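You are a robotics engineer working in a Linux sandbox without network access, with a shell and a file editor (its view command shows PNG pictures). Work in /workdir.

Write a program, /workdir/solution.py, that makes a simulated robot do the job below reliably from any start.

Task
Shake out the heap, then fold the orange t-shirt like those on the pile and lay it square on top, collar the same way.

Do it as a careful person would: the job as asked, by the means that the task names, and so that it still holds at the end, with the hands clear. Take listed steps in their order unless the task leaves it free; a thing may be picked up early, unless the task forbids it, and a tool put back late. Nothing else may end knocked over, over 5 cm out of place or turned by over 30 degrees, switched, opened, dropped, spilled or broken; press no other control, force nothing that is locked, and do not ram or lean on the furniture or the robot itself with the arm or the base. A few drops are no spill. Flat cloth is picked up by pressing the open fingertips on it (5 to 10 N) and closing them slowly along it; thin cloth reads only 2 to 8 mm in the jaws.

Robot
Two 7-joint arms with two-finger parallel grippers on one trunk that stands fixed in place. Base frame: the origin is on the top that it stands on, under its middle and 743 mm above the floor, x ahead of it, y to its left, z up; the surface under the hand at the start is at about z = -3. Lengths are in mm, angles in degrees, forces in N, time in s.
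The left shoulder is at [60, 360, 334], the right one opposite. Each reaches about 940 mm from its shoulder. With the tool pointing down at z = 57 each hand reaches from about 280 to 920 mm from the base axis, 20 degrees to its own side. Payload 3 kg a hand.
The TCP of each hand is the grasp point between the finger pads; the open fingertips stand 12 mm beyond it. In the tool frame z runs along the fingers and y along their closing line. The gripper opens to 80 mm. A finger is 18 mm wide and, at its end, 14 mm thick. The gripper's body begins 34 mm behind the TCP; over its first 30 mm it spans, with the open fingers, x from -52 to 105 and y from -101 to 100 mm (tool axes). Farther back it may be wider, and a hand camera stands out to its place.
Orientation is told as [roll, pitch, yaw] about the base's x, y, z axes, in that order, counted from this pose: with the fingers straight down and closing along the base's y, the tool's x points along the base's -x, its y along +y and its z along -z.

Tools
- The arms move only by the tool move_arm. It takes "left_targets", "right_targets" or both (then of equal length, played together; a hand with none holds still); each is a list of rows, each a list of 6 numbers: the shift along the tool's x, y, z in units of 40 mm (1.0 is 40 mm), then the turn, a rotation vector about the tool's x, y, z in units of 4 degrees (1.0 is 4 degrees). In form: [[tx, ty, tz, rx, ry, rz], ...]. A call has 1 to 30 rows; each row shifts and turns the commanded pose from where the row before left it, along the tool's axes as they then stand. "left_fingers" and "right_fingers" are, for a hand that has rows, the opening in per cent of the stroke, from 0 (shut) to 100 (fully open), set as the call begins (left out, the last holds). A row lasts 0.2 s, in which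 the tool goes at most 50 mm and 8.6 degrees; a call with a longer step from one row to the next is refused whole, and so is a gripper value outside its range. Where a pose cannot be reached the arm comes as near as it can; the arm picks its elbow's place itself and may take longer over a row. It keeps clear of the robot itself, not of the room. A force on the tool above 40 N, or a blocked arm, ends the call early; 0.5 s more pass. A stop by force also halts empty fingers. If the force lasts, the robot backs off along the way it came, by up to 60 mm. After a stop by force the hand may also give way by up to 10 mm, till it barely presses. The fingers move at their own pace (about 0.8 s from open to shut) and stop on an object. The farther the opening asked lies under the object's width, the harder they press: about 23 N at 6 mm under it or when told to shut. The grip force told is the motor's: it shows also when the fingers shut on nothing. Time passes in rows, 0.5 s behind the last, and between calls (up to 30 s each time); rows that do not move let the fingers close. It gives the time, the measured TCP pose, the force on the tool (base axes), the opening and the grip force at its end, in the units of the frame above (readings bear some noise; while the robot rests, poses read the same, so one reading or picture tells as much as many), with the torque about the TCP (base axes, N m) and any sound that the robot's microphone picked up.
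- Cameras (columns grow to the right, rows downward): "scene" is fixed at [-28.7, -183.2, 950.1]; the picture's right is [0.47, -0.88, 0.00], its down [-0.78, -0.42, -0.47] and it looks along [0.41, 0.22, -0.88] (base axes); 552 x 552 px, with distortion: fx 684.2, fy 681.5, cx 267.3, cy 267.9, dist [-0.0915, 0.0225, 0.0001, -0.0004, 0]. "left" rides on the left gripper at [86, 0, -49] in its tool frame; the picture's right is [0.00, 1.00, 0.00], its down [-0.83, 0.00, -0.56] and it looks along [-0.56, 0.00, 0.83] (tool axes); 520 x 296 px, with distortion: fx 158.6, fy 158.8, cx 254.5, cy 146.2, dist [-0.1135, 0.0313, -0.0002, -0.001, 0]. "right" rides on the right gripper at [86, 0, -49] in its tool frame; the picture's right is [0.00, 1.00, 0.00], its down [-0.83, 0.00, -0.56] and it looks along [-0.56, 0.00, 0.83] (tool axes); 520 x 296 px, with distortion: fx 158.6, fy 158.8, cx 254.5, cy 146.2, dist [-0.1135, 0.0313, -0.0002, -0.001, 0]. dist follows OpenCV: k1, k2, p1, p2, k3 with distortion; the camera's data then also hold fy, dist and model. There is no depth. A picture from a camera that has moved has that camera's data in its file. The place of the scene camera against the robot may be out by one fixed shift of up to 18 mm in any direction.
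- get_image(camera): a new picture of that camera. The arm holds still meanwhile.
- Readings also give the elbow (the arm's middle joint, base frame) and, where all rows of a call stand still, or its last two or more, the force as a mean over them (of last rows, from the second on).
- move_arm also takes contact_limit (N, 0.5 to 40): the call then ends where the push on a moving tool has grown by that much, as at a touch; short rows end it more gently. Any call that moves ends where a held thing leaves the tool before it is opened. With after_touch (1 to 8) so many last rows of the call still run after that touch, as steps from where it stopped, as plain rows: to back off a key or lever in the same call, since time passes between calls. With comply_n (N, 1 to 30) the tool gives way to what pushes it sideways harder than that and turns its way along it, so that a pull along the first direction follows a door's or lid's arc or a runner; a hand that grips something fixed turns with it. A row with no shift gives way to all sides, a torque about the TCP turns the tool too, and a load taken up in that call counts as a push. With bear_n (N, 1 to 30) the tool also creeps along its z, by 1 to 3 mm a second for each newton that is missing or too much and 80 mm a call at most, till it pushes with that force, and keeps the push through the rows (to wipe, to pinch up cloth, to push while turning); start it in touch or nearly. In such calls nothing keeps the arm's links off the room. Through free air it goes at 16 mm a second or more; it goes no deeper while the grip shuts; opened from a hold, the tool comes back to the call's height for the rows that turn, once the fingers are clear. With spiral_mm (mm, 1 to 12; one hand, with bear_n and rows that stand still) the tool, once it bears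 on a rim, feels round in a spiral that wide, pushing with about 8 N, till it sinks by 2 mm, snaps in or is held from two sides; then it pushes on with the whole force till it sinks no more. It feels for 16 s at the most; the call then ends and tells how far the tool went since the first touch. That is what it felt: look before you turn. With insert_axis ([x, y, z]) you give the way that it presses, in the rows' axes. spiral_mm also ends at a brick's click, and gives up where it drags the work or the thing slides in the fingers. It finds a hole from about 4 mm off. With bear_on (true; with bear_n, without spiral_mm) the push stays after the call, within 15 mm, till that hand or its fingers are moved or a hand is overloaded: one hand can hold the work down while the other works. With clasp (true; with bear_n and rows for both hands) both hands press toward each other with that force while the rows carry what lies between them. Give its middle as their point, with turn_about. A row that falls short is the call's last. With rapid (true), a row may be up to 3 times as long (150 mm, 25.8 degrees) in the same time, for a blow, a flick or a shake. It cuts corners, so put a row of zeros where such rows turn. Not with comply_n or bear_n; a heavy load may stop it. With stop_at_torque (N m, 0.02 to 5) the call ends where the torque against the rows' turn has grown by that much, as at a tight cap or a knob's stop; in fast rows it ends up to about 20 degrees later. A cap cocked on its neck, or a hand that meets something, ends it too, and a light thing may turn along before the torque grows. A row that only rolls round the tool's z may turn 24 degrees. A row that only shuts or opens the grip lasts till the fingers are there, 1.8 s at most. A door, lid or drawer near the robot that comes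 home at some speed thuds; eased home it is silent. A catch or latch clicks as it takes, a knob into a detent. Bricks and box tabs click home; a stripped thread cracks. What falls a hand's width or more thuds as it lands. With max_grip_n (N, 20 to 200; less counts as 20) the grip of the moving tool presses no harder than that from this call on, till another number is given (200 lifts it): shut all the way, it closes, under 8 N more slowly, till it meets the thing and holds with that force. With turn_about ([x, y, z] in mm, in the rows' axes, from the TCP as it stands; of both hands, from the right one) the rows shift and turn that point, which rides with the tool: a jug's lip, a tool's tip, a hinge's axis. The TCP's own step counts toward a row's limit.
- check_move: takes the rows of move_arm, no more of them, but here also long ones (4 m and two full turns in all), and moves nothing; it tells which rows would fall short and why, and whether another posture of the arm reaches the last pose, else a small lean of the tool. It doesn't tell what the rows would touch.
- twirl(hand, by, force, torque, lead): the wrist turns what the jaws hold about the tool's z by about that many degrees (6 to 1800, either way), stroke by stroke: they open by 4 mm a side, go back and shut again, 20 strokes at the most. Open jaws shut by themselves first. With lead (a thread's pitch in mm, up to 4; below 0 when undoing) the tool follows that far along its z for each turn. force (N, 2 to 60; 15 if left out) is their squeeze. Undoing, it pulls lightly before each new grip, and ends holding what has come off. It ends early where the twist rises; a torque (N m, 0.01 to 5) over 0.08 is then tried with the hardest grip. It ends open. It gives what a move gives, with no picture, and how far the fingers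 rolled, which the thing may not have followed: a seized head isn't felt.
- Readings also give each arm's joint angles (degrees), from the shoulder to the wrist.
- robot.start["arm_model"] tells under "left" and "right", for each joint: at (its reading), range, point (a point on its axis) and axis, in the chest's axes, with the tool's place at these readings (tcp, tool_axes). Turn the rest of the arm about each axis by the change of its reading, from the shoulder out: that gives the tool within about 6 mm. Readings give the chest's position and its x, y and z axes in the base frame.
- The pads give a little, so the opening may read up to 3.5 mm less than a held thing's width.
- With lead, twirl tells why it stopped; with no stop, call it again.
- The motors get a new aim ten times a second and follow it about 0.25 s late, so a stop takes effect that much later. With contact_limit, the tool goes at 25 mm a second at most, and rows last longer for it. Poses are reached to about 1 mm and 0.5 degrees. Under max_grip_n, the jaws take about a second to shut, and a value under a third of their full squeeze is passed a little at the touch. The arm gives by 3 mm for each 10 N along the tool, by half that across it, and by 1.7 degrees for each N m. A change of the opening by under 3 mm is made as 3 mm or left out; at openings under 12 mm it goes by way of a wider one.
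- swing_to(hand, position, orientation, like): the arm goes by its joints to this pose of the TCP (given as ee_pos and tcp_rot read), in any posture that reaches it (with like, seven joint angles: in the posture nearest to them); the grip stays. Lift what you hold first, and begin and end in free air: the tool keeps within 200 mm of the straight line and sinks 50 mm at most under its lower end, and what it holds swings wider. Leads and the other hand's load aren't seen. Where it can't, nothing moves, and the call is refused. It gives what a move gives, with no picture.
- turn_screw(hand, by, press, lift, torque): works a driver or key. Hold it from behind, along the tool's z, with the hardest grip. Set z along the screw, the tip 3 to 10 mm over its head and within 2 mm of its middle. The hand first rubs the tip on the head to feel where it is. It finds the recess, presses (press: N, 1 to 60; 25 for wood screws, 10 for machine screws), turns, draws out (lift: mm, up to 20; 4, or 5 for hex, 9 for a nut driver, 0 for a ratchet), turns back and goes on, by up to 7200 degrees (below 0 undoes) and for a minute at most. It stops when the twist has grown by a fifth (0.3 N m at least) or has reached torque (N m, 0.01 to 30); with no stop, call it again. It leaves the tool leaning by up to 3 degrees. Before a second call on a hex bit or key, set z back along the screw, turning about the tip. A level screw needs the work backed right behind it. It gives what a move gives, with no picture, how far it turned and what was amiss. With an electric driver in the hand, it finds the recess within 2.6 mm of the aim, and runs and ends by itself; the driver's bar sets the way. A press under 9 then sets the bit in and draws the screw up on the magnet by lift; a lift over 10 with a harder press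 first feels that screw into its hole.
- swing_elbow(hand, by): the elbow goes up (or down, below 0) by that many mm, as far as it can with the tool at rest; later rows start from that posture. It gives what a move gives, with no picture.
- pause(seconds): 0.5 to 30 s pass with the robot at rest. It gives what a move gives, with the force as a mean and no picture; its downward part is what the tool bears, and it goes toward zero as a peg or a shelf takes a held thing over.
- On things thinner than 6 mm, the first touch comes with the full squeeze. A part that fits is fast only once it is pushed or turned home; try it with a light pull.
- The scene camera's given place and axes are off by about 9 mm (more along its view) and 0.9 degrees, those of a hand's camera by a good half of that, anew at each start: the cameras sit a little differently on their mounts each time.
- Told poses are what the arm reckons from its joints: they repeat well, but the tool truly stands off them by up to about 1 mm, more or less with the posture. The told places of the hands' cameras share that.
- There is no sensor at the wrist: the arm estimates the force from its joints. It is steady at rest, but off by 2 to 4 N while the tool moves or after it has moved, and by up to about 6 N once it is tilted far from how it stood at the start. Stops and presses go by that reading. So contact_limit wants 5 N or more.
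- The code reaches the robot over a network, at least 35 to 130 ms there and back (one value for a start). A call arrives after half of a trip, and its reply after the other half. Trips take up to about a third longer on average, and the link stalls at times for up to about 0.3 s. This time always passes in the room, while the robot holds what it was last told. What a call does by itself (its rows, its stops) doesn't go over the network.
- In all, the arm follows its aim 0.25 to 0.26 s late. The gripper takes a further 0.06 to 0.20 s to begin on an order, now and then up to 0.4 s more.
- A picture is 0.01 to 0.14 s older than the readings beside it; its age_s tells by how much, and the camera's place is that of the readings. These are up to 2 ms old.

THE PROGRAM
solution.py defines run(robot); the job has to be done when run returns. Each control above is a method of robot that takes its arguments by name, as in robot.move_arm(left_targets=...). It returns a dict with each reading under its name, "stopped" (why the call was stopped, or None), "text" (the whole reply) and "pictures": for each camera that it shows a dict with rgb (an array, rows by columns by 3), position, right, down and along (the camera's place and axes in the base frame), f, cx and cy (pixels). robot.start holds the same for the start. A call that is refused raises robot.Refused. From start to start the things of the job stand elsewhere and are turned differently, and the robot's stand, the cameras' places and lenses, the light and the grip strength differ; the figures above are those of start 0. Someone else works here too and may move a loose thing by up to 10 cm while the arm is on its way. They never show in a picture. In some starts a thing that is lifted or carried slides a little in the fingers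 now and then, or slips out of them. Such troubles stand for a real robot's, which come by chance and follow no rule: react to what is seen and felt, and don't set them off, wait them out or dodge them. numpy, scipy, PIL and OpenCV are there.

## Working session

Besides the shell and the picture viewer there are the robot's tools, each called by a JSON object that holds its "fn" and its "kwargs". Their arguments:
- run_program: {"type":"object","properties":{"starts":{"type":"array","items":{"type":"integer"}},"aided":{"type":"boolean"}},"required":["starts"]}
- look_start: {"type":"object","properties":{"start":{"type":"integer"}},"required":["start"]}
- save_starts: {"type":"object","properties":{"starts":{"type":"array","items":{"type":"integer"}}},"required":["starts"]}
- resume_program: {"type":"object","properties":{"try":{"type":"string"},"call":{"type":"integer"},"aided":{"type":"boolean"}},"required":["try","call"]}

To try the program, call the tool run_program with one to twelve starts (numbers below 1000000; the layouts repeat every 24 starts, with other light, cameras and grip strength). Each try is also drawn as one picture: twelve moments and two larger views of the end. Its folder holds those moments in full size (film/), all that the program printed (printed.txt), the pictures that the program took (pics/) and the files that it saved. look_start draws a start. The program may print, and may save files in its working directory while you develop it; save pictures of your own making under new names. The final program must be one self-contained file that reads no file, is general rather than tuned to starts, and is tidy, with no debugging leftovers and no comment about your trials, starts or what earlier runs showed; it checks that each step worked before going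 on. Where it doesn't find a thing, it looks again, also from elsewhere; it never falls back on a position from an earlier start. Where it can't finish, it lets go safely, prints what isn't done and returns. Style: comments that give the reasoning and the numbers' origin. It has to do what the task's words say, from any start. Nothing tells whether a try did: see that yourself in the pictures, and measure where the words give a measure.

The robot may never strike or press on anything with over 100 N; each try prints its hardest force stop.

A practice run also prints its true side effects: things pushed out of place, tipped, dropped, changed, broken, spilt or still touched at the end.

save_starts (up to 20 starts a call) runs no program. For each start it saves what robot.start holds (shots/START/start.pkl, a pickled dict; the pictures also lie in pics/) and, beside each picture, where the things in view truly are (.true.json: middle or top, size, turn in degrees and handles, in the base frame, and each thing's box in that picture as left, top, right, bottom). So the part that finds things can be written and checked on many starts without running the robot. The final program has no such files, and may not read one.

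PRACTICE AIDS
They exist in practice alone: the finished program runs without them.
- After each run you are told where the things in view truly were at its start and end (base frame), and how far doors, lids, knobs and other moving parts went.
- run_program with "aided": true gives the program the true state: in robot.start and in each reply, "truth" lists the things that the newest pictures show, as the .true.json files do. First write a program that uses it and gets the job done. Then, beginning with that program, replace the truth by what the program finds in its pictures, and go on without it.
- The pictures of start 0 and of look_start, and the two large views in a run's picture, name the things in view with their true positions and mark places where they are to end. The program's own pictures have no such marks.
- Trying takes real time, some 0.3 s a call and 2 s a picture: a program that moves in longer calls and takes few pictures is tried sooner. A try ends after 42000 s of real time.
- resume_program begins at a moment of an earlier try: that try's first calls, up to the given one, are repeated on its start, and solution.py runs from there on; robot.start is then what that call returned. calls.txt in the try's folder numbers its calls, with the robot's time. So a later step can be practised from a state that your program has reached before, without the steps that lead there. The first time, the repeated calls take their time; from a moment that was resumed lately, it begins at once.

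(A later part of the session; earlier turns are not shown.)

```bash
cd /workdir; f() { echo "=== $1 $2"; python3 dev/lg.py 049:$1 $2 $3 'READY|FAIL|carry>|rehearse>|elbow |SETBACK|LOOK' 175 | sed -E 's/ \| left_ee.*//' | cut -c1-175 | tail -$4; }; f 3046 23 26 34; f 3011 25 26 14; f 2008 12 13 7
```

```text
=== 3046 23
t=793 rehearse>thread 10 r:[-27,-156,334,28,0,-7] w80 J[ 53 -84 42 160] l:[96,-88,331,25,30,13] w79 J[ 40 -13 30 132]
t=795 rehearse>thread 8 r:[-68,-236,319,70,-6,-12] w80 J[ 96 -87 39 167] l:[-22,-104,319,57,31,33] w79 J[ 46 -13 37 137]
t=796 rehearse>thread 3 r:[-68,-237,263,68,-7,-27] w80 J[ 94 -78 55 167] l:[-24,-103,262,60,25,42] w79 J[ 45 -1 39 135]
t=798 rehearse>thread 4 r:[-150,-219,183,70,-10,-20] w80 J[ 90 -69 76 164] l:[-104,-85,183,59,17,57] w79 J[ 51 18 41 132]
t=799 rehearse>thread 5 r:[-251,-196,83,71,-13,-12] w80 J[ 72 -66 101 151] l:[-169,-90,125,50,23,59] w79 J[ 59 34 41 124]
READY -21 ['right','left'] pilel@11=-34 mastL@11=8 nearr@7=10
FAIL stopped in row 6 (left hand): the arm was blocked (arm near the other arm)red one {'right': ([529,-21,31,110. ,-17,-4]),'left': ([483,106,31,109,20,-4])} t: 822
LOOK 24
t=886 carry>rehearse 3 r:[530,-20,57,109,-18,-4] w79 J[ 27 30 8 123] l:[484,106,57,108,20,-4] w79 J[ 2 26 32 143]
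t=888 rehearse>thread 6 r:[653,21,175,110,-15,-0] w79 J[30 35 0 91] l:[605,154,175,109,18,0] w79 J[ 9 15 9 126]
t=890 rehearse>thread 5 r:[671,27,307,110,-10,-1] w79 J[31 31 -1 78] l:[624,160,307,109,22,3] w79 J[ 7 5 8 118]
t=894 rehearse>thread 17 r:[235,-196,317,72,2,-5] w79 J[ 39 -62 7 168] l:[278,-63,316,72,29,7] w79 J[ 28 -17 25 141]
t=897 rehearse>thread 10 r:[-37,-161,329,25,3,-7] w79 J[ 51 -85 43 159] l:[91,-105,328,21,29,14] w79 J[ 40 -7 33 127]
t=899 rehearse>thread 8 r:[-66,-235,316,72,-4,-12] w79 J[ 93 -88 40 167] l:[-22,-102,318,58,31,34] w79 J[ 45 -14 38 137]
t=900 rehearse>thread 3 r:[-67,-237,263,70,-5,-27] w79 J[ 92 -81 56 167] l:[-21,-103,262,60,25,42] w79 J[ 44 -1 40 135]
t=902 rehearse>thread 4 r:[-150,-217,183,69,-9,-20] w79 J[ 87 -74 77 163] l:[-104,-84,184,60,17,58] w79 J[ 50 18 42 132]
t=904 rehearse>thread 5 r:[-250,-197,84,68,-14,-13] w79 J[ 74 -73 100 149] l:[-167,-92,127,58,15,61] w79 J[ 58 33 42 126]
READY -21 ['right','left'] pilel@11=-34 mastL@11=8 nearr@7=11
t=935 carry>pinch 2 0 stopped in row 1 (left hand): the arm was blocked (forearm on the other arm); the commande r:[531,-20,13,109,-17,-4] w25 J[ 22 37 13 121] l:[483,108,16,1
FAIL stopped in row 1 (left hand): the arm was blocked (forearm on the other arm)red one {'right': ([540,-18. ,13,109,-17,-4]),'left': ([492,111,15,108,19,-4])} t: 935 | left_
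t=938 carry>bear 12 stopped in row 1 (left hand): the arm was blocked (arm near the other arm); the commanded r:[530,-20,14,110,-17,-4] w8.4 J[ 22 37 13 121] l:[483,108,18,108
FAIL stopped in row 1 (left hand): the arm was blocked (arm near the other arm)red one {'right': ([672. ,27,307,110,-10,-1]),'left': ([624,160,307,109,22,3])} t: 938
LOOK 25
t=1008 carry>rehearse 3 r:[529,-20,57,111,-20,-4] w80 J[ 26 31 8 122] l:[484,108,56,112,23,-4] w80 J[-10 32 46 143]
t=1010 rehearse>thread 6 r:[652,22,175,109,-20,0] w80 J[27 36 1 91] l:[605,154,176,109,21,-0] w80 J[ 3 15 15 128]
t=1012 rehearse>thread 5 r:[671,28,307,110,-15,-0] w80 J[31 31 -2 78] l:[623,161,307,109,27,0] w80 J[ 0 4 14 121]
t=1016 rehearse>thread 17 r:[246,-195,329,82,4,-3] w80 J[ 37 -58 7 164] l:[267,-53,328,84,41,10] w80 J[ 23 -25 29 148]
t=1019 rehearse>thread 10 r:[-23,-174,353,37,7,-11] w80 J[ 46 -84 40 155] l:[89,-89,352,39,41,24] w80 J[ 33 -12 33 131]
t=1021 rehearse>thread 6 r:[-48,-246,330,64,7,-25] w80 J[ 74 -84 45 159] l:[6,-116,330,66,39,35] w80 J[ 38 -17 40 139]
t=1022 rehearse>thread 3 r:[-48,-246,262,65,2,-39] w80 J[ 78 -82 65 162] l:[7,-117,262,63,29,42] w80 J[ 36 0 43 134]
t=1024 rehearse>thread 5 r:[-130,-222,182,58,-7,-34] w80 J[ 74 -80 82 155] l:[-75,-92,183,62,19,69] w80 J[ 43 28 43 126]
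t=1026 rehearse>thread 5 r:[-228,-193,83,50,-10,-23] w80 J[ 64 -82 98 144] l:[-137,-95,127,56,19,61] w80 J[ 53 34 42 125]
READY -25 ['right','left'] pilel@9=-35 mastL@11=28 arms@8=29
FAIL stopped in row 3 (left hand): the arm was blocked (arm near the other arm)red one {'right': ([529,-19,31,111,-20,-4]),'left': ([483,108,31,112,23,-4])} t: 1047
=== 3011 25
t=1067 rehearse>thread 6 r:[502,-129,178,46,-20,-0] w80 J[-42 6 69 149] l:[600,-27,178,46,21,0] w79 J[26 33 4 94]
t=1069 rehearse>thread 5 r:[516,-143,310,45,-19,-1] w80 J[-35 -24 58 140] l:[614,-41,309,46,24,0] w79 J[25 29 5 81]
t=1072 rehearse>thread 12 r:[185,-164,375,22,-14,-15] w80 J[ 15 -87 40 161] l:[313,-102,377,26,27,-0] w79 J[ 35 -2 16 116]
t=1074 rehearse>thread 9 r:[-41,-210,442,33,-13,-12] w80 J[ 62 -85 34 146] l:[81,-139,441,30,27,-2] w79 J[ 48 -21 27 126]
t=1076 rehearse>thread 7 r:[-175,-230,377,33,3,-32] w80 J[ 58 -73 54 135] l:[-45,-176,376,18,61,-22] w79 J[ 63 -15 29 139]
t=1079 rehearse>thread 8 r:[-176,-229,265,29,2,-40] w80 J[ 56 -75 70 142] l:[-46,-177,265,52,55,9] w79 J[ 63 -2 33 139]
t=1082 rehearse>thread 12 r:[-216,-155,186,34,-4,-19] w80 J[ 56 -81 80 144] l:[-86,-102,186,65,20,70] w79 J[ 58 24 28 125]
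t=1084 rehearse>thread 6 r:[-266,-66,85,32,-4,-18] w80 J[ 37 -81 97 128] l:[-133,-59,129,36,20,61] w79 J[ 68 31 29 120]
READY -24 ['right','left'] pilel@9=-25 piler@10=11 mastL@11=24
t=1114 carry>pinch 2 0 r:[418,-44,21,46,-20,-4] w10 J[ 62 32 -25 146] l:[512,53,16,46,25,-4] w12 J[ 21 35 8 120]
t=1119 carry>bear 12 r:[517,-143,308,46,-19,-1] w4.7 J[-95 25 119 142] l:[615,-43,306,46,23,0] w6.4 J[28 30 2 80]
elbow 1120 [-115,16,139,143,-10,31,-14] [95,-412,654] [ 517 -143 308 46. -19 -1]
t=1123 carry>thread 12 r:[186,-164,376,23,-14,-15] w4.5 J[-71 69 158 158] l:[311,-102,376,26,26,-0] w6.3 J[ 39 -3 13 116]
elbow 1125 [-80,66,163,159,-33,95,72] [125,-609,534] [ 186 -164. 376 23. -14 -15]
=== 2008 12
t=530 carry>thread 3 r:[-343,-167,66,41,-6,-21] w7.3 J[135 23 17 130] l:[-215,-155,122,28,78,41] w5.3 J[ 57 52 45 113]
t=533 carry>release 9 32 r:[-372,-135,97,41,-7,-19] w32 J[135 23 17 123] l:[-203,-160,122,-151,82,-138] w32 J[ 53 62 47 108]
SETBACK ,approached as far as the arm can: row 8 (row 8: the arm would meet the robot's body; short by 4 mm and 0 degrees)
elbow 534 [57,59,42,108,58,72,29] [176,74,443] [-203 -161. 122 -152 82 -139. ]
t=534 carry>release 30 32 r:[-372,-135,97,41,-7,-19] w32 J[135 23 17 123] l:[-203,-160,122,-152,82,-139] w32 J[ 57 59 42 108]
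t=534 carry>release 14 32 r:[-372,-135,97,41,-7,-19] w32 J[135 23 17 123] l:[-203,-160,122,-152,82,-139] w32 J[ 57 59 42 108]
FAIL a move was refused: row 1 steps farther than a row can; nothing moved {'right': ([-377,-133,114,41,-7,-20]),'left': ([-183,-166. ,119,28,97,41])} t: 534
```

```bash
cd /workdir; ls; wc -l src/*
```

```text
__pycache__
dev
pics
runs
shots
solution.py
src
src_old1
start0
view
   146 src/10_base.py
   370 src/20_arms.py
   234 src/30_vision.py
   198 src/35_shirt.py
    95 src/37_relief.py
   623 src/40_plan.py
   592 src/50_job.py
  2258 total
```

```bash
cd /workdir && cat src/40_plan.py
```

```text
# ---------------------------------------------------------------- where there is room

# Plans count heights from the table. A "hold" is a pair of poses, left and right of a heading;
# a "place" is a frame as [x, y, angle]; a "merit" is the least room that is left, in mm.
AMPLE = 30                        # more room than this is no better
BARRED = -22                      # the merit at which a fingertip would come down on an edge
FINGER_SPAN = 56                  # between the middles of the fingers, opened for a pinch
ON_TABLE = FINGERTIP + 2          # the TCP's height in a pinch
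STEP_OFF = 35                     # opening fingers step ahead, or the rear one pushes the cloth back
# The arms' feet and the mast's, measured in top-down maps.
ROBOT_FEET = (box(-100, 135, 275, 445), box(-100, 135, -445, -275), 52 * heading(np.arange(0, 360, 30)))
FOOT_PLATES = (box(-110, 160, 260, 460), box(-110, 160, -460, -260))      # thin: cloth may lie on them


def hold(points, z, angle, tilt=0):
    """Poses for two hands at points to the left and right of a heading, closing along it.

    The cameras point away from each other. A positive tilt points the fingertips ahead.
    """
    sides = np.array([1, -1])
    z, angle, tilt = (np.asarray(v, float)[..., None] for v in (z, angle, tilt))
    span = norm(np.diff(points, axis=-2))
    # Hands that are close lean apart, to make room for the wrists.
    return pose(points, z, angle - 90 * sides, np.interp(span, (0, 1, 120, 270), (0, -20, -20, 0)), tilt * sides)


def pinch_at(left, right):
    """A series of one hold, on the table, closing across the line between its points."""
    points = np.array([left, right], float)
    return hold(points, ON_TABLE, angle_of(points[0] - points[1]) - 90)[None]


def abreast(middle, angle, span):
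    """Two points a span apart, left and right of a heading."""
    half = left_of(heading(angle)) * np.asarray(span)[..., None] / 2
    return np.stack([middle + half, middle - half], -2)


def in_places(local, places):
    """Points or poses of a local frame in the base frame, for each place of that frame."""
    places = places.reshape(places.shape[:-1] + (1,) * (local.ndim - 1) + (3,))
    ahead = heading(places[..., 2])
    xy = places[..., :2] + local[..., :1] * ahead + local[..., 1:2] * left_of(ahead)
    if local.shape[-1] == 2:
        return xy
    return pose(xy, local[..., 2], local[..., 3] + places[..., 2], local[..., 4], local[..., 5])


def ranked(plans, least_score):
    return sorted([plan for plan in plans if plan[0] > least_score], key=lambda plan: -plan[0])


def probes_of(outline):
    """Points on and within an outline, too close together for the mast to stand between."""
    edge = outline_points(outline, 30)
    return np.vstack([outline, edge, (edge[::2] + edge.mean(0)) / 2])


def best_by_heading(places, merits, sector, count):
    """The indices of the best few places in each sector of headings."""
    order = np.argsort(-merits)
    sectors = places[order, 2] % 360 // sector
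    return np.concatenate([order[sectors == k][:count] for k in np.unique(sectors)])


def best_places(rate, fresh):
    """Search about the given places for the best ones at each heading; gives their merits too."""
    dice = np.random.default_rng(0)
    places, merits = np.zeros((0, 3)), np.zeros(0)
    for spread in (30, 15, 8, 0):
        places, merits = np.vstack([places, fresh]), np.append(merits, rate(fresh))
        keep = best_by_heading(places, merits, 10, 6)
        keep = keep[merits[keep] > merits.max() - 70]
        places, merits = places[keep], merits[keep]
        fresh = dice.choice(places, 600) + spread * dice.normal(size=(600, 3)) * [1, 1, 0.3]
    return places, merits


class Room:
    """Where on the table cloth can lie and be pinched."""

    def __init__(self, table, pile):
        grid = self.grid = Grid(table.origin, 790, 8)
        on_table = depth_in_box(table.to_local(grid.xy), TABLE_SIZE)
        from_robot = -grid.depth_in(grid.fill(*ROBOT_FEET))
        from_things = np.minimum(from_robot, -grid.depth_in(grid.fill(pile.to_base(PILE_OUTLINE))))
        self.pile, self.before_pile = pile, pile.moved((PILE_SIZE[0] + 55, 0))
        self.on_table, self.from_robot = on_table, from_robot
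        # Much more than the overhang allowed would pull the shirt off the table.
        from_brink = np.minimum(AMPLE * (1 + on_table / OVERHANG), 3 * (on_table + OVERHANG + AMPLE))
        # The open shirt stays before the mast: it doesn't fit between that and an arm's foot.
        self.for_cloth = np.float32(np.min([from_brink, 1.5 * from_things, grid.xy[..., 0] + 20], 0))
        self.for_release = 2 * np.minimum(on_table + AMPLE, from_things - 5)
        self.for_packet = np.minimum(on_table + OVERHANG / 2, from_robot)
        # No lean of the hand makes room for a fingertip, so that counts double.
        self.for_finger = 2 * np.min([on_table - 6, from_things - 18, -grid.depth_in(grid.fill(*FOOT_PLATES)) - 10], 0)

    def fingers(self, poses):
        return self.grid.sample(self.for_finger, abreast(poses[..., :2], poses[..., 3], FINGER_SPAN)).min(-1)

    def grip(self, cloth, point, depth):
        """The place nearest to a point that lies so deep in the cloth, with room to pinch."""
        places = cloth.grid.xy[cloth.depth >= min(depth, cloth.depth.max())]
        cramped = np.maximum(0.8 * FINGER_SPAN - self.grid.sample(self.for_finger, places), 0)
        return places[(norm(places - point) + cramped).argmin()]

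    def floor(self, xy):
        return PILE_HEIGHT * (depth_in_box(self.pile.to_local(xy), PILE_SIZE) > -15)

    def over_pile(self, poses):
        """How far a hand's body keeps from the pile. Heights are better known, so they count more."""
        corners = underside(poses)
        beside = -depth_in_box(self.pile.to_local(corners[..., :2]), PILE_SIZE) - 30
        top = PILE_HEIGHT + np.interp(poses[..., 2:3], (25, 60), (2, PACKET_THICKNESS))
        return np.maximum(beside, 4 * (corners[..., 2] - top)).min(-1)

    def keeps_off(self, way):
        """Whether the hand stays off the pile, and its fingertips off any edge."""
        return self.over_pile(way).min() > -12 and (way[0, 2] > PILE_HEIGHT or self.fingers(way[0]) > BARRED)

    def margin(self, ways):
        """The least room that the arms have along their ways."""
        *own, between = clearances(ways)      # the hands can still lean away from each other
        # A hand that pinches at a steep slant twists the cloth as it straightens up.
        upright = [45 - 1.6 * way[..., 4] + np.maximum(way[..., 2] - 20, 0) for way in ways.values()]
        return least([*own, np.maximum(between, between / 2), *map(self.over_pile, ways.values()), *upright])

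    def roomier(self, hand, way, may_turn):
        """A hand's way with its camera on the side on which it has more room."""
        options = leaned(hand, unwound(hand, np.array([way, turned_round(way)])))
        room = least(own_clearances(*arm_shape(hand, options)) + [self.over_pile(options)])
        turn = may_turn & (np.minimum(room[1], AMPLE) > room[0] + 5)
        return np.where(turn[..., None, None], options[1], options[0])

    def manned(self, holds):
        """The ways for each choice of hands that could go through a series of holds.

        Holds whose two points coincide are for one hand. Hands that are close together have no
        room for a camera between them.
        """
        span = norm(holds[..., 0, :2] - holds[..., 1, :2]).min(-1)
        crews = (HANDS, HANDS[::-1]) if span.any() else (HANDS[:1], HANDS[1:])
        return [{hand: self.roomier(hand, holds[..., side, :], (span == 0) | (span > 290))
                 for side, hand in enumerate(crew)} for crew in crews]

    def lying(self, outline, places):
        return self.grid.sample(self.for_cloth, in_places(probes_of(outline), places)).min(-1)

    def reaching(self, holds, places):
        return np.max([self.margin(ways) for ways in self.manned(in_places(holds, places))], axis=0)

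    def holding(self, holds, places):
        """The merit of places for holds that begin with a pinch and end over the table."""
        first, last = in_places(holds[0], places), in_places(holds[-1], places)
        ends = np.minimum(self.fingers(first), self.grid.sample(self.for_release, last[..., :2]))
        return np.minimum(ends.min(-1), self.reaching(holds, places))

    def folding(self, holds, places):
        """The same for a fold, whose pinches can't be set elsewhere: it falls steeply as they get barred."""
        fingers = self.fingers(in_places(holds[0], places)).min(-1)
        return np.minimum(self.holding(holds[::2], places), 4 * (fingers - BARRED) - 40)

    def laying(self, length, width, places):
        """The merit of places for hands that come down to them, a width apart, with cloth of a length."""
        behind = np.linspace(0, length + DRAG, 6)
        return self.reaching(hold(abreast(np.outer(behind, (-1, 0)), 0, width), 23 + 0.9 * behind, 0 * behind), places)

    def places(self, outline, later):
        """The best places to lay an outline in; later(places) rates what is to be done there."""
        grid, angles, rooms = self.grid, np.arange(0, 360, 10), []
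        for angle in angles:
            cells = np.int32(np.round(Frame((0, 0), angle).to_base(probes_of(outline)) / grid.cell))
            kernel = np.zeros((2 * abs(cells).max() + 1,) * 2, np.uint8)
            kernel[tuple(cells.T + abs(cells).max())] = 1
            rooms.append(cv2.erode(self.for_cloth, kernel, borderValue=-999))
        turn, row, column = np.nonzero(rooms > np.minimum(np.max(rooms) - 50, 0))
        roomy = np.random.default_rng(0).permutation(np.column_stack([grid.xy[row, column], angles[turn]]))

        def rate(places):
            merits = np.minimum([self.lying(outline, places), later(places)], AMPLE)
            return 0.8 * merits.min(0) + 0.2 * merits.max(0)

        return best_places(rate, roomy[:1500])


def descend(misses, start, lowest, highest):
    """Least squares by damped Newton steps, for a function that rates many trials at once."""
    best, units, stalls = start[None], np.eye(len(start)), 0
    for _ in range(40):
        # Where two clearances are equally tight, only a wide probe shows the way between them.
        here, probe = misses(best)[0], (0.3, 2, 7)[stalls]
        behind = misses(best - probe * units) if stalls else here
        slopes = (misses(best + probe * units) - behind) / (2 * probe if stalls else probe)
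        slopes[(np.clip(best - slopes @ here, lowest, highest) == best)[0]] = 0
        steps = [np.linalg.solve(slopes @ slopes.T + damping * units, slopes @ here)
                 for damping in np.logspace(-4, 1, 11)]
        trials = np.clip(best - steps, lowest, highest)
        costs = norm(misses(trials))
        if costs.min() < norm(here) - 0.05:
            best, stalls = trials[[costs.argmin()]], 0
        elif (stalls := stalls + 1) > 2 or norm(here) < 4:
            break
    return best


def eased(room, course, numbers=(), wanted=AMPLE / 2):
    """A scored plan whose hands lean and turn a little, so that the arms have the room wanted.

    course(numbers) gives the ways and the costs of those numbers; each number is given as
    (first guess, lowest, highest).
    """
    guess, lowest, highest = np.reshape(numbers, (-1, 3)).T
    course = functools.lru_cache(course)
    first, _ = course(tuple(guess))
    plain = np.array(list(first.values()))
    # An arm that reaches past the mast to the other side has to stay before it, and leans that way.
    passing = [hand for hand, way in first.items() if way[0, 0] > 0 > SIDE[hand] * room.pile.origin[1]]
    leant = [through_gap(hand, way) if hand in passing else leaned(hand, way) for hand, way in first.items()]
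    leans = (leant - plain)[..., 3:]
    # Where the hand presses, both fingertips have to be down and to close the right way.
    presses = plain[..., 2] - room.floor(plain[..., :2]) < ON_TABLE + 7
    prices = np.where(presses[..., None], (1 / 4, 1 / 10, 0), (1 / 12, 1 / 16, 1 / 16))
    leans[prices == 0] = 0

    def leaning(trials):
        ways, costs = zip(*(course(tuple(trial[:len(guess)])) for trial in trials))
        ways = np.array([list(each.values()) for each in ways])
        tilts = trials[:, len(guess):].reshape(-1, *leans.shape)
        ways[..., 3:] += tilts
        return dict(zip(first, np.swapaxes(ways, 0, 1))), [np.array(costs), tilts * prices, np.diff(tilts, axis=2) / 16]

    def shortfalls(trials):
        ways, costs = leaning(trials)
        ways = divided(ways, 1 + norm(np.diff(plain[0, :, :4], axis=0)) / 60)
        rooms = [clearance - wanted for clearance in clearances(ways)]
        for hand, way in ways.items():
            rooms += [room.over_pile(way), 4 * (underside(way)[..., 2].min(-1) - PACKET_THICKNESS)]
            if hand in passing:
                rooms.append(8 * (SIDE[hand] * bearing(hand, elbow_and_wrist(hand, way)[1]) + 100))
        costs += [np.minimum(left, 0) / 2 for left in np.broadcast_arrays(*rooms)]
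        return np.hstack([cost.reshape(len(cost), -1) for cost in costs])

    best = descend(shortfalls, np.append(guess, leans), np.append(lowest, np.where(prices, -80, 0)),
                   np.append(highest, np.where(prices, 80, 0)))
    log('eased', round(-norm(shortfalls(best))[0]), best[0, :len(guess)], list(first), abs(best)[0, len(guess):].reshape(-1, 3).max(0), why(room, part(leaning(best)[0], 0)))
    return -norm(shortfalls(best))[0], part(leaning(best)[0], 0)


# ---------------------------------------------------------------- plans for shaking out

DRAG = 40                         # hanging cloth is dragged so far as it is laid, to draw it out
HANGING = 6                       # the pose of a lay's way at which the cloth hangs free
NEARLY_FLAT = 0.8 * FLAT.area     # no more than a sleeve or a corner is then folded over
DIAGONAL = 545                    # from a grip at a cuff to the hem's far corner


def lay_plans(room, points, angle, middle, length, width, places, merits, lead=0):
    """Scored ways that take the cloth up at one or two points, let it hang and lay it down.

    A place is where the hands let go, a width apart, and the heading on which they get there.
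    The left point leads: it hangs so much higher and is laid so much farther; the right one lags.
    """
    start = points.mean(0)
    hang = places[:, :2] - (length + DRAG) * heading(places[:, 2])
    # It is first peeled up toward its own middle, so that it isn't dragged over anything.
    carried = np.array([0, 0, 0, 0.25, 0.5, 0.75, 1, 1, 1, 1, 1, 1, 1])
    laid = np.array([0, 0.5, 0.85, 1, 1 + STEP_OFF / (length + DRAG)])
    xy = (start + middle) / 2 + carried[:, None] * (hang - (start + middle) / 2)[:, None]
    xy[:, :2] = start
    xy[:, -5:] += laid[:, None] * (places[:, :2] - hang)[:, None]
    top = length + PILE_HEIGHT + 25
    z = [ON_TABLE, 55, *top * np.array([0.55, 0.8, 0.95, 1, 1, 1]), *np.interp(laid, (0, 1), (length + 15, 23))]
< truncated lines 273-375 >
...th.edge_from(frame, FLAT.middle, outward)
    start, angle = room.grip(cloth, frame.to_base(edge - 32 * outward), 22), frame.angle + angle_of(outward)
    plans = []
    for share, across in itertools.product((1, 0.7, 0.4), (90, 0)):
        xy = start + np.outer([0, share * min(lack + 10, 80)], heading(angle))
        holds = hold(abreast(xy, 0, 0), ON_TABLE, [angle + across] * 2)
        if room.fingers(holds).min() > BARRED:
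            plans += [(min(room.margin(ways), 0) + 30 * share + across / 30, ways) for ways in room.manned(holds)]
    return plans


# ---------------------------------------------------------------- plans for folding

SIDE_GRIPS = np.array([[22, HEM[1]], [340, 255]])     # the hem's corner and the cuff
DROP = 14                         # lower fingertips would drag the cloth that they sweep over
SIDE_BITE, END_BITE = 24, 30      # the inner finger comes down so far in from the cloth's edge
BESIDE = 10                       # and the outer one so far beside it


def fold_holds(edges, creases, angle, bite, drops):
    """Holds that take two points of the cloth's edge over a crease, toward a heading.

    The fingertips let go at the heights drops, and sweep on to unroll what they have pinched.
    """
    ahead = heading(angle)
    order = np.argsort(-edges @ left_of(ahead))
    radius = ((creases - edges) @ ahead - bite / 4)[order]
    swung = np.array([0, 0, 0.85, 1.15, 1.85, 2, 2])[:, None]
    along = np.maximum(swung * radius, bite)
    along[0] = (bite - BESIDE) / 2
    along[-1] += bite + 22
    # Tilted ahead, the outer finger reaches the table beside the cloth and gets under its edge.
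    holds = hold(edges[order] + along[..., None] * ahead, FINGERTIP, angle, [EDGE_TILT, 5, 0, -5, -10, 0, 5])
    # The path is lower than a circle, so that the flap stays slack and doesn't lift the rest.
    holds[..., 2] += np.take(drops, order) + 0.8 * (1 - abs(swung - 1)) * (radius - bite / 2) + 3 * (swung < 2)
    holds[0, :, 2] = ON_TABLE + 2
    return holds


def side_holds(side, edges, bite):
    """Toward the hem the crease slants inward, and the hem's corner goes square across it."""
    holds = fold_holds(edges, np.outer((HEM_CREASE + 3, CREASE), (0, side)), -90 * side, bite, (DROP, DROP + 3))
    at_hem = holds[:, holds[0, :, 0].argmin()]
    at_hem[:, 0] += abs(at_hem[:, 1] - at_hem[0, 1]) * (CREASE - HEM_CREASE) / TAPER
    return holds


def side_fold(side, cloth, frame, bite):
    return side_holds(side, np.array([cloth.edge_from(frame, (x, 0), (0, side)) for x in SIDE_GRIPS[:, 0]]), bite)


def end_fold(cloth, frame, bite):
    """The collar's half goes over the rest; the crease takes up about 15 mm of it."""
    beside_neck = [cloth.edge_from(frame, (385, 0), (0, side)) - (0, 18 * side) for side in (1, -1)]
    edges = np.array([cloth.edge_from(frame, point, (1, 0)) for point in beside_neck])
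    crease = frame.to_local(cloth.edge)[:, 0].max() - PILE_SIZE[0] - 15
    return fold_holds(edges, (crease, 0), 180, bite, (DROP + 8,) * 2)


def side_fold_merits(room, places):
    """The merits of the flat shirt's places for folding in its left and its right side."""
    folds = [side_holds(side, SIDE_GRIPS * (1, side), SIDE_BITE) for side in (1, -1)]
    return np.array([room.holding(holds[::2], places) for holds in folds])


def slide_plans(room, frame, outline, press, later, lead):
    """Scored ways that press on the cloth and slide it, to where later(places) is good enough.

    Cloth that reaches far from the fingers can only be pulled, in the direction lead.
    """
    middle, body = outline.mean(0), np.clip(outline, (-np.inf, -CREASE), (np.inf, CREASE))
    here, shares = frame.place, np.linspace(0, 1, 7)[:, None]

    def paths(places):
        """The cloth turns about its middle."""
        steps = here + shares * (places - here)[:, None]
        middles = in_places(middle, steps)
        steps[..., :2] += middles[:, :1] + shares * (middles[:, -1:] - middles[:, :1]) - middles
        return steps

    def rate(places):
        lying = room.lying(outline, paths(places)[:, 2:])
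        merits = [later(places), lying.min(-1) + 15, room.holding(press, places), np.full(len(places), AMPLE),
                  AMPLE + 2 * room.grid.sample(room.on_table, in_places(body, places)).min(-1)]
        moves = frame.to_local(in_places(outline, places)) - outline
        if lead is None:          # an end that is pushed against something would be crushed
            merits.append(4 * (lying[:, -1] + 4))
        else:
            merits.append((moves @ lead - 0.7 * abs(moves @ left_of(lead))).min(-1) + AMPLE)
        return np.min(merits, axis=0) - norm(moves).mean(-1) / 12

    dice = np.random.default_rng(0)
    by_pile = frame.moved(*frame.offset_of(room.before_pile)).place
    places = np.vstack([dice.normal(about, spread, (400, 3)) for about, spread in (
        (here, (30, 30, 8)), (here, (90, 90, 25)), (here, (150, 150, 100)), (by_pile, (30, 30, 8)))])
    places[:, :2] += in_places(middle, here * (0, 0, 1)) - in_places(middle, places * (0, 0, 1))
    places, merits = best_places(rate, places)
    plans, worthwhile = [], rate(here[None])[0] + 4       # a slide ends so far off its aim
    for ways in room.manned(in_places(press[0], paths(places))):
        scores = merits + 2 * np.minimum(room.margin(ways), 0)
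        plans += [(scores[k], part(ways, k)) for k in np.argsort(-scores)[:3] if merits[k] > worthwhile]
    return plans


# ---------------------------------------------------------------- plans for stacking

# The folded shirt, the "packet", is always held at its folded edge, where no layer can escape.
ON_PILE = PILE_HEIGHT + FINGERTIP + 14        # the TCP's height as it lets go over the pile
# Laying it, a hand goes through these distances from the pile's folded edge and heights, from
# where the hanging end first touches; the cloth then neither slides nor bunches.
LAYING = np.array([(236, PILE_HEIGHT + 229), (152, PILE_HEIGHT + 150), (50, PILE_HEIGHT + 50), (18, ON_PILE)], float)
OVER_PILE = 6                     # the pose of a carry's way at which the packet hangs by the pile
GAP = np.array([[250, 140], [20, 180]])       # the way between the mast and an arm
GRIP = 68                         # from the middle; held farther out, the side flaps would be drawn open
SPREAD = 97                       # the mean distance of its weight from its middle


def folded_edge(ys, inward):
    return np.array([[inward - PILE_SIZE[0] / 2, y] for y in ys])


def misplacement(packet, pile):
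    """How far the packet's worst edge lies from the pile's."""
    return abs(pile.to_local(packet.to_base(PACKET.outline)) - PACKET.outline).max()


def carry_course(room, packet, hands, turned, numbers):
    """Two hands hang the packet from its corners and lay it on the pile, collar first.

    Where the farther arm can't follow, its hand may let go at some height, and the packet may be
    laid short, on an arc, to be dragged on afterwards. A turned hand has its camera inward.
    """
    *detours, lift, short, bend, height = numbers
    arc = short / 160 * np.degrees(bend / 100)
    axle = 2 * SPREAD ** 2 / PILE_SIZE[0]         # a dragged packet follows like a trailer
    goal = room.pile.moved((axle, 0) + short * heading(arc / 2), arc).moved((-axle, 0))
    top, floor = LAYING[0, 1] + 45, room.floor(packet.to_base(folded_edge([0], END_BITE)[0]))
    # It is peeled up toward its open end, as it will be laid, so that the layers don't slide on each other.
    lifting = np.array([((END_BITE - BESIDE) / 2, floor + ON_TABLE + 6), (END_BITE, floor + 42),
                        (140, floor + 184), (160, top)])
    laying = np.vstack([(LAYING[0, 0], top + lift / 2), LAYING, LAYING[-1] + (-STEP_OFF, 6)])
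    far = np.argmax([norm(room.pile.origin - SHOULDER[hand][:2]) for hand in hands])
    # The collar's end swings toward the hand that holds on, by 0.4 of the height at which the other lets go.
    slant = -MIRROR[far] * 0.4 * height / LAYING[0, 0]
    middles = np.vstack([*(packet.to_base(folded_edge([0], x)) for x, _ in lifting),
                         *(goal.to_base(folded_edge([slant * x], x)) for x, _ in laying)])
    detours, turn = np.reshape(detours, (2, 3)), wrap(goal.angle - packet.angle)
    behind_mast = room.pile.origin[0] < 0 < packet.origin[0]
    via = GAP * (1, np.sign(room.pile.origin[1])) if behind_mast else along_way(middles[3:5], (1 / 3, 2 / 3))
    middles = np.insert(middles, 4, via + detours[:, :2], axis=0)
    angles = packet.angle + 180 + np.array([0] * 4 + [*turn * np.array([1, 2]) / 3 + detours[:, 2]] + [turn] * 6)
    spans = 2 * GRIP + 5 * (np.arange(len(angles)) > 1)        # the hands part to keep the edge taut
    holds = hold(abreast(middles, angles, spans), [*lifting[:, 1], top + lift / 2, top + lift, *laying[:, 1]], angles,
                 [-EDGE_TILT, -5] + [0] * 7 + [-5, -15, -15])
    last = np.interp(ON_PILE + height, *LAYING[::-1, ::-1].T) - max(STEP_OFF - 2 * height, 0), ON_PILE + height
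    behind, above = np.maximum(last - laying, 0).T
    # The hand that stays behind comes inward, or the cloth between the hands would be torn from them.
    inward = np.pad(spans[-1] - np.sqrt(spans[-1] ** 2 - behind[:-1] ** 2 - above[:-1] ** 2), (0, 1), "edge")
    holds[OVER_PILE:, far, :2] += np.outer(behind, goal.x) + np.outer(inward, MIRROR[far] * goal.y)
    holds[OVER_PILE:, far, 2] += above
    ways = {hand: unwound(hand, turned_round(way) if about else way)
            for hand, way, about in zip(hands, np.swapaxes(holds, 0, 1), turned)}
    # The hanging packet has to pass the mast and the arms' feet, and to find room where it lands.
    sides = abreast(middles[3:-3], angles[3:-3], PILE_SIZE[1])
    swept = ndimage.zoom(sides, (3, 2, 1), order=1, mode="nearest").reshape(-1, 2)
    rooms = (room.grid.sample(room.from_robot, swept) - 20,
             room.grid.sample(room.for_packet, goal.to_base(PACKET.edge[::3])))
    return ways, np.concatenate([np.minimum(np.concatenate(rooms), 0) / 5, detours.ravel() / 60,
                                 [lift / 60, short / 12, bend / 25, height / 5]])


def carry_plans(room, packet, wanted, least_score):
    """The best few scored ways for the carry, worked out from several first guesses."""
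    plans = []
    for (height, short), turned, hands in itertools.product(
            ((0, 0), (45, 0), (45, 80), (45, 160)), ((0, 0), (0, 1), (1, 0)), (HANDS, HANDS[::-1])):
        numbers = [(0, -300, 300), (0, -300, 300), (0, -80, 80)] * 2 + [
            (120 if height else 10, 0, 200), (short, 0, 180), (0, -50, 50), (height, 0, GRIP)]
        course = functools.partial(carry_course, room, packet, hands, turned)
        ways, _ = course(np.array(numbers)[:, 0])
        crossed = (ways["left"] - ways["right"])[[0, OVER_PILE], 1].min() < -110
        if not crossed and least(clearances({hand: leaned(hand, way[:1]) for hand, way in ways.items()})) > -25:
            plans.append(eased(room, course, numbers, wanted))
            if plans[-1][0] > -6:
                break
    return ranked(plans, least_score)[:4]


def dragged(packet, grip, path):
    """The packet's frames as a point of it is drawn along a path; it turns freely about that point."""
    frames = [packet]
    for step, point in zip(np.diff(path, axis=0), path[1:]):
        lever = frames[-1].to_base(grip) - frames[-1].origin
        turn = np.degrees(step @ left_of(lever) / (lever @ lever + SPREAD ** 2))
        frames.append(Frame(point, frames[-1].angle + turn).moved(-grip))
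    return frames


def drag_plans(room, packet):
    """One hand drags the packet onto the pile by that point of its folded edge that squares it best."""
    pile, shares = room.pile, np.linspace(0, 1, 9)
    drags, worthwhile = [], np.interp(misplacement(packet, pile), (8, 20, 43), (0, 14, 30))     # each one wrinkles it
    for grip, bow in itertools.product(folded_edge(range(-80, 81, 20), END_BITE / 2), np.linspace(-0.3, 0.3, 21)):
        start, end = packet.to_base(grip), pile.to_base(grip)
        path = start + np.outer(shares, end - start) + np.outer(bow * np.sin(np.pi * shares), left_of(end - start))
        frames = dragged(packet, grip, path)
        off = misplacement(frames[-1], pile)
        # Cloth can't be pushed, and a packet that meets the pile askew would shove it.
        if (off < worthwhile and (end - start) @ unit(start - packet.origin) > -4
                and all(abs(wrap(frame.angle - pile.angle)) < 30 for frame in frames)
                and room.grid.sample(room.from_robot, path[:5]).min() > CREASE - 25 - abs(grip[1])):
            drags.append((off + abs(grip[1]) * norm(end - start) / 400 + 10 * abs(bow), path))
    plans = []
    for _, same_grip in itertools.groupby(drags, lambda drag: drag[1][0, 0]):
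        cost, path = min(same_grip, key=lambda drag: drag[0])
        # Held lower, the drooping corners would catch on the pile's edge and push it along.
        lift = np.minimum(np.where(shares < 0.5, 1 / 3, 0.7 * (1 - shares)) * norm(path[-1] - path[0]), 50)
        plans += pull_plans(room, path, ON_PILE + lift, packet.angle, 3 * cost)
    return plans


def pull_plans(room, path, heights, first, cost):
    """One hand pinches the packet's folded edge and takes it along a path, from a first heading to the pile's."""
    floor, last = room.floor(path[0]), room.pile.angle
    pinching = path[0] + np.outer((-BESIDE / 2, END_BITE / 2), heading(first))
    xy = np.vstack([pinching, path, path[-1] - STEP_OFF * heading(last)])
    angles = first + 180 + np.array([0, 0, *np.linspace(0, 1, len(path)), 1]) * wrap(last - first)
    holds = hold(abreast(xy, angles, 0), [floor + ON_TABLE + 6, floor + 30, *heights, ON_PILE + 6], angles,
                 [-EDGE_TILT, -5] + [0] * (len(path) - 1) + [-10, -10])
    return [(min(room.margin(ways), AMPLE) - cost, ways) for ways in room.manned(holds)]


def tug_plans(room, cloth, packet):
    """One hand draws a corner of the folded edge outward, if it can the one that lies farthest within the pile's."""
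    pile = room.pile
    outline = pile.to_local(cloth.edge)
    outward = np.array([(-1, 1), (-1, -1)])
    corners = outline[(outline @ outward.T).argmax(0)]
    # A packet that is shorter than the pile is to lack as much at either end.
    length = np.clip(outline[:, 0].max() - corners[:, 0].mean(), 224, PILE_SIZE[0])
    lacks = np.maximum((length / 2 - 5, CREASE - 13) - corners * outward, 0)      # the corners are round
    log('TUG', corners.ravel(), lacks.ravel())
    plans = []
    for corner, lack, out in zip(corners, lacks, outward):
        start = Frame(pile.to_base(corner), packet.angle).to_base(-out * (END_BITE / 2 - 3, 17))
        path = start + np.outer((0, 0.5, 1), pile.to_base(lack * out) - pile.origin)
        if norm(lack) > 10:
            plans += pull_plans(room, path, ON_PILE + np.array([8, 12, 0]), packet.angle, -4 * norm(lack))
    return plans
```

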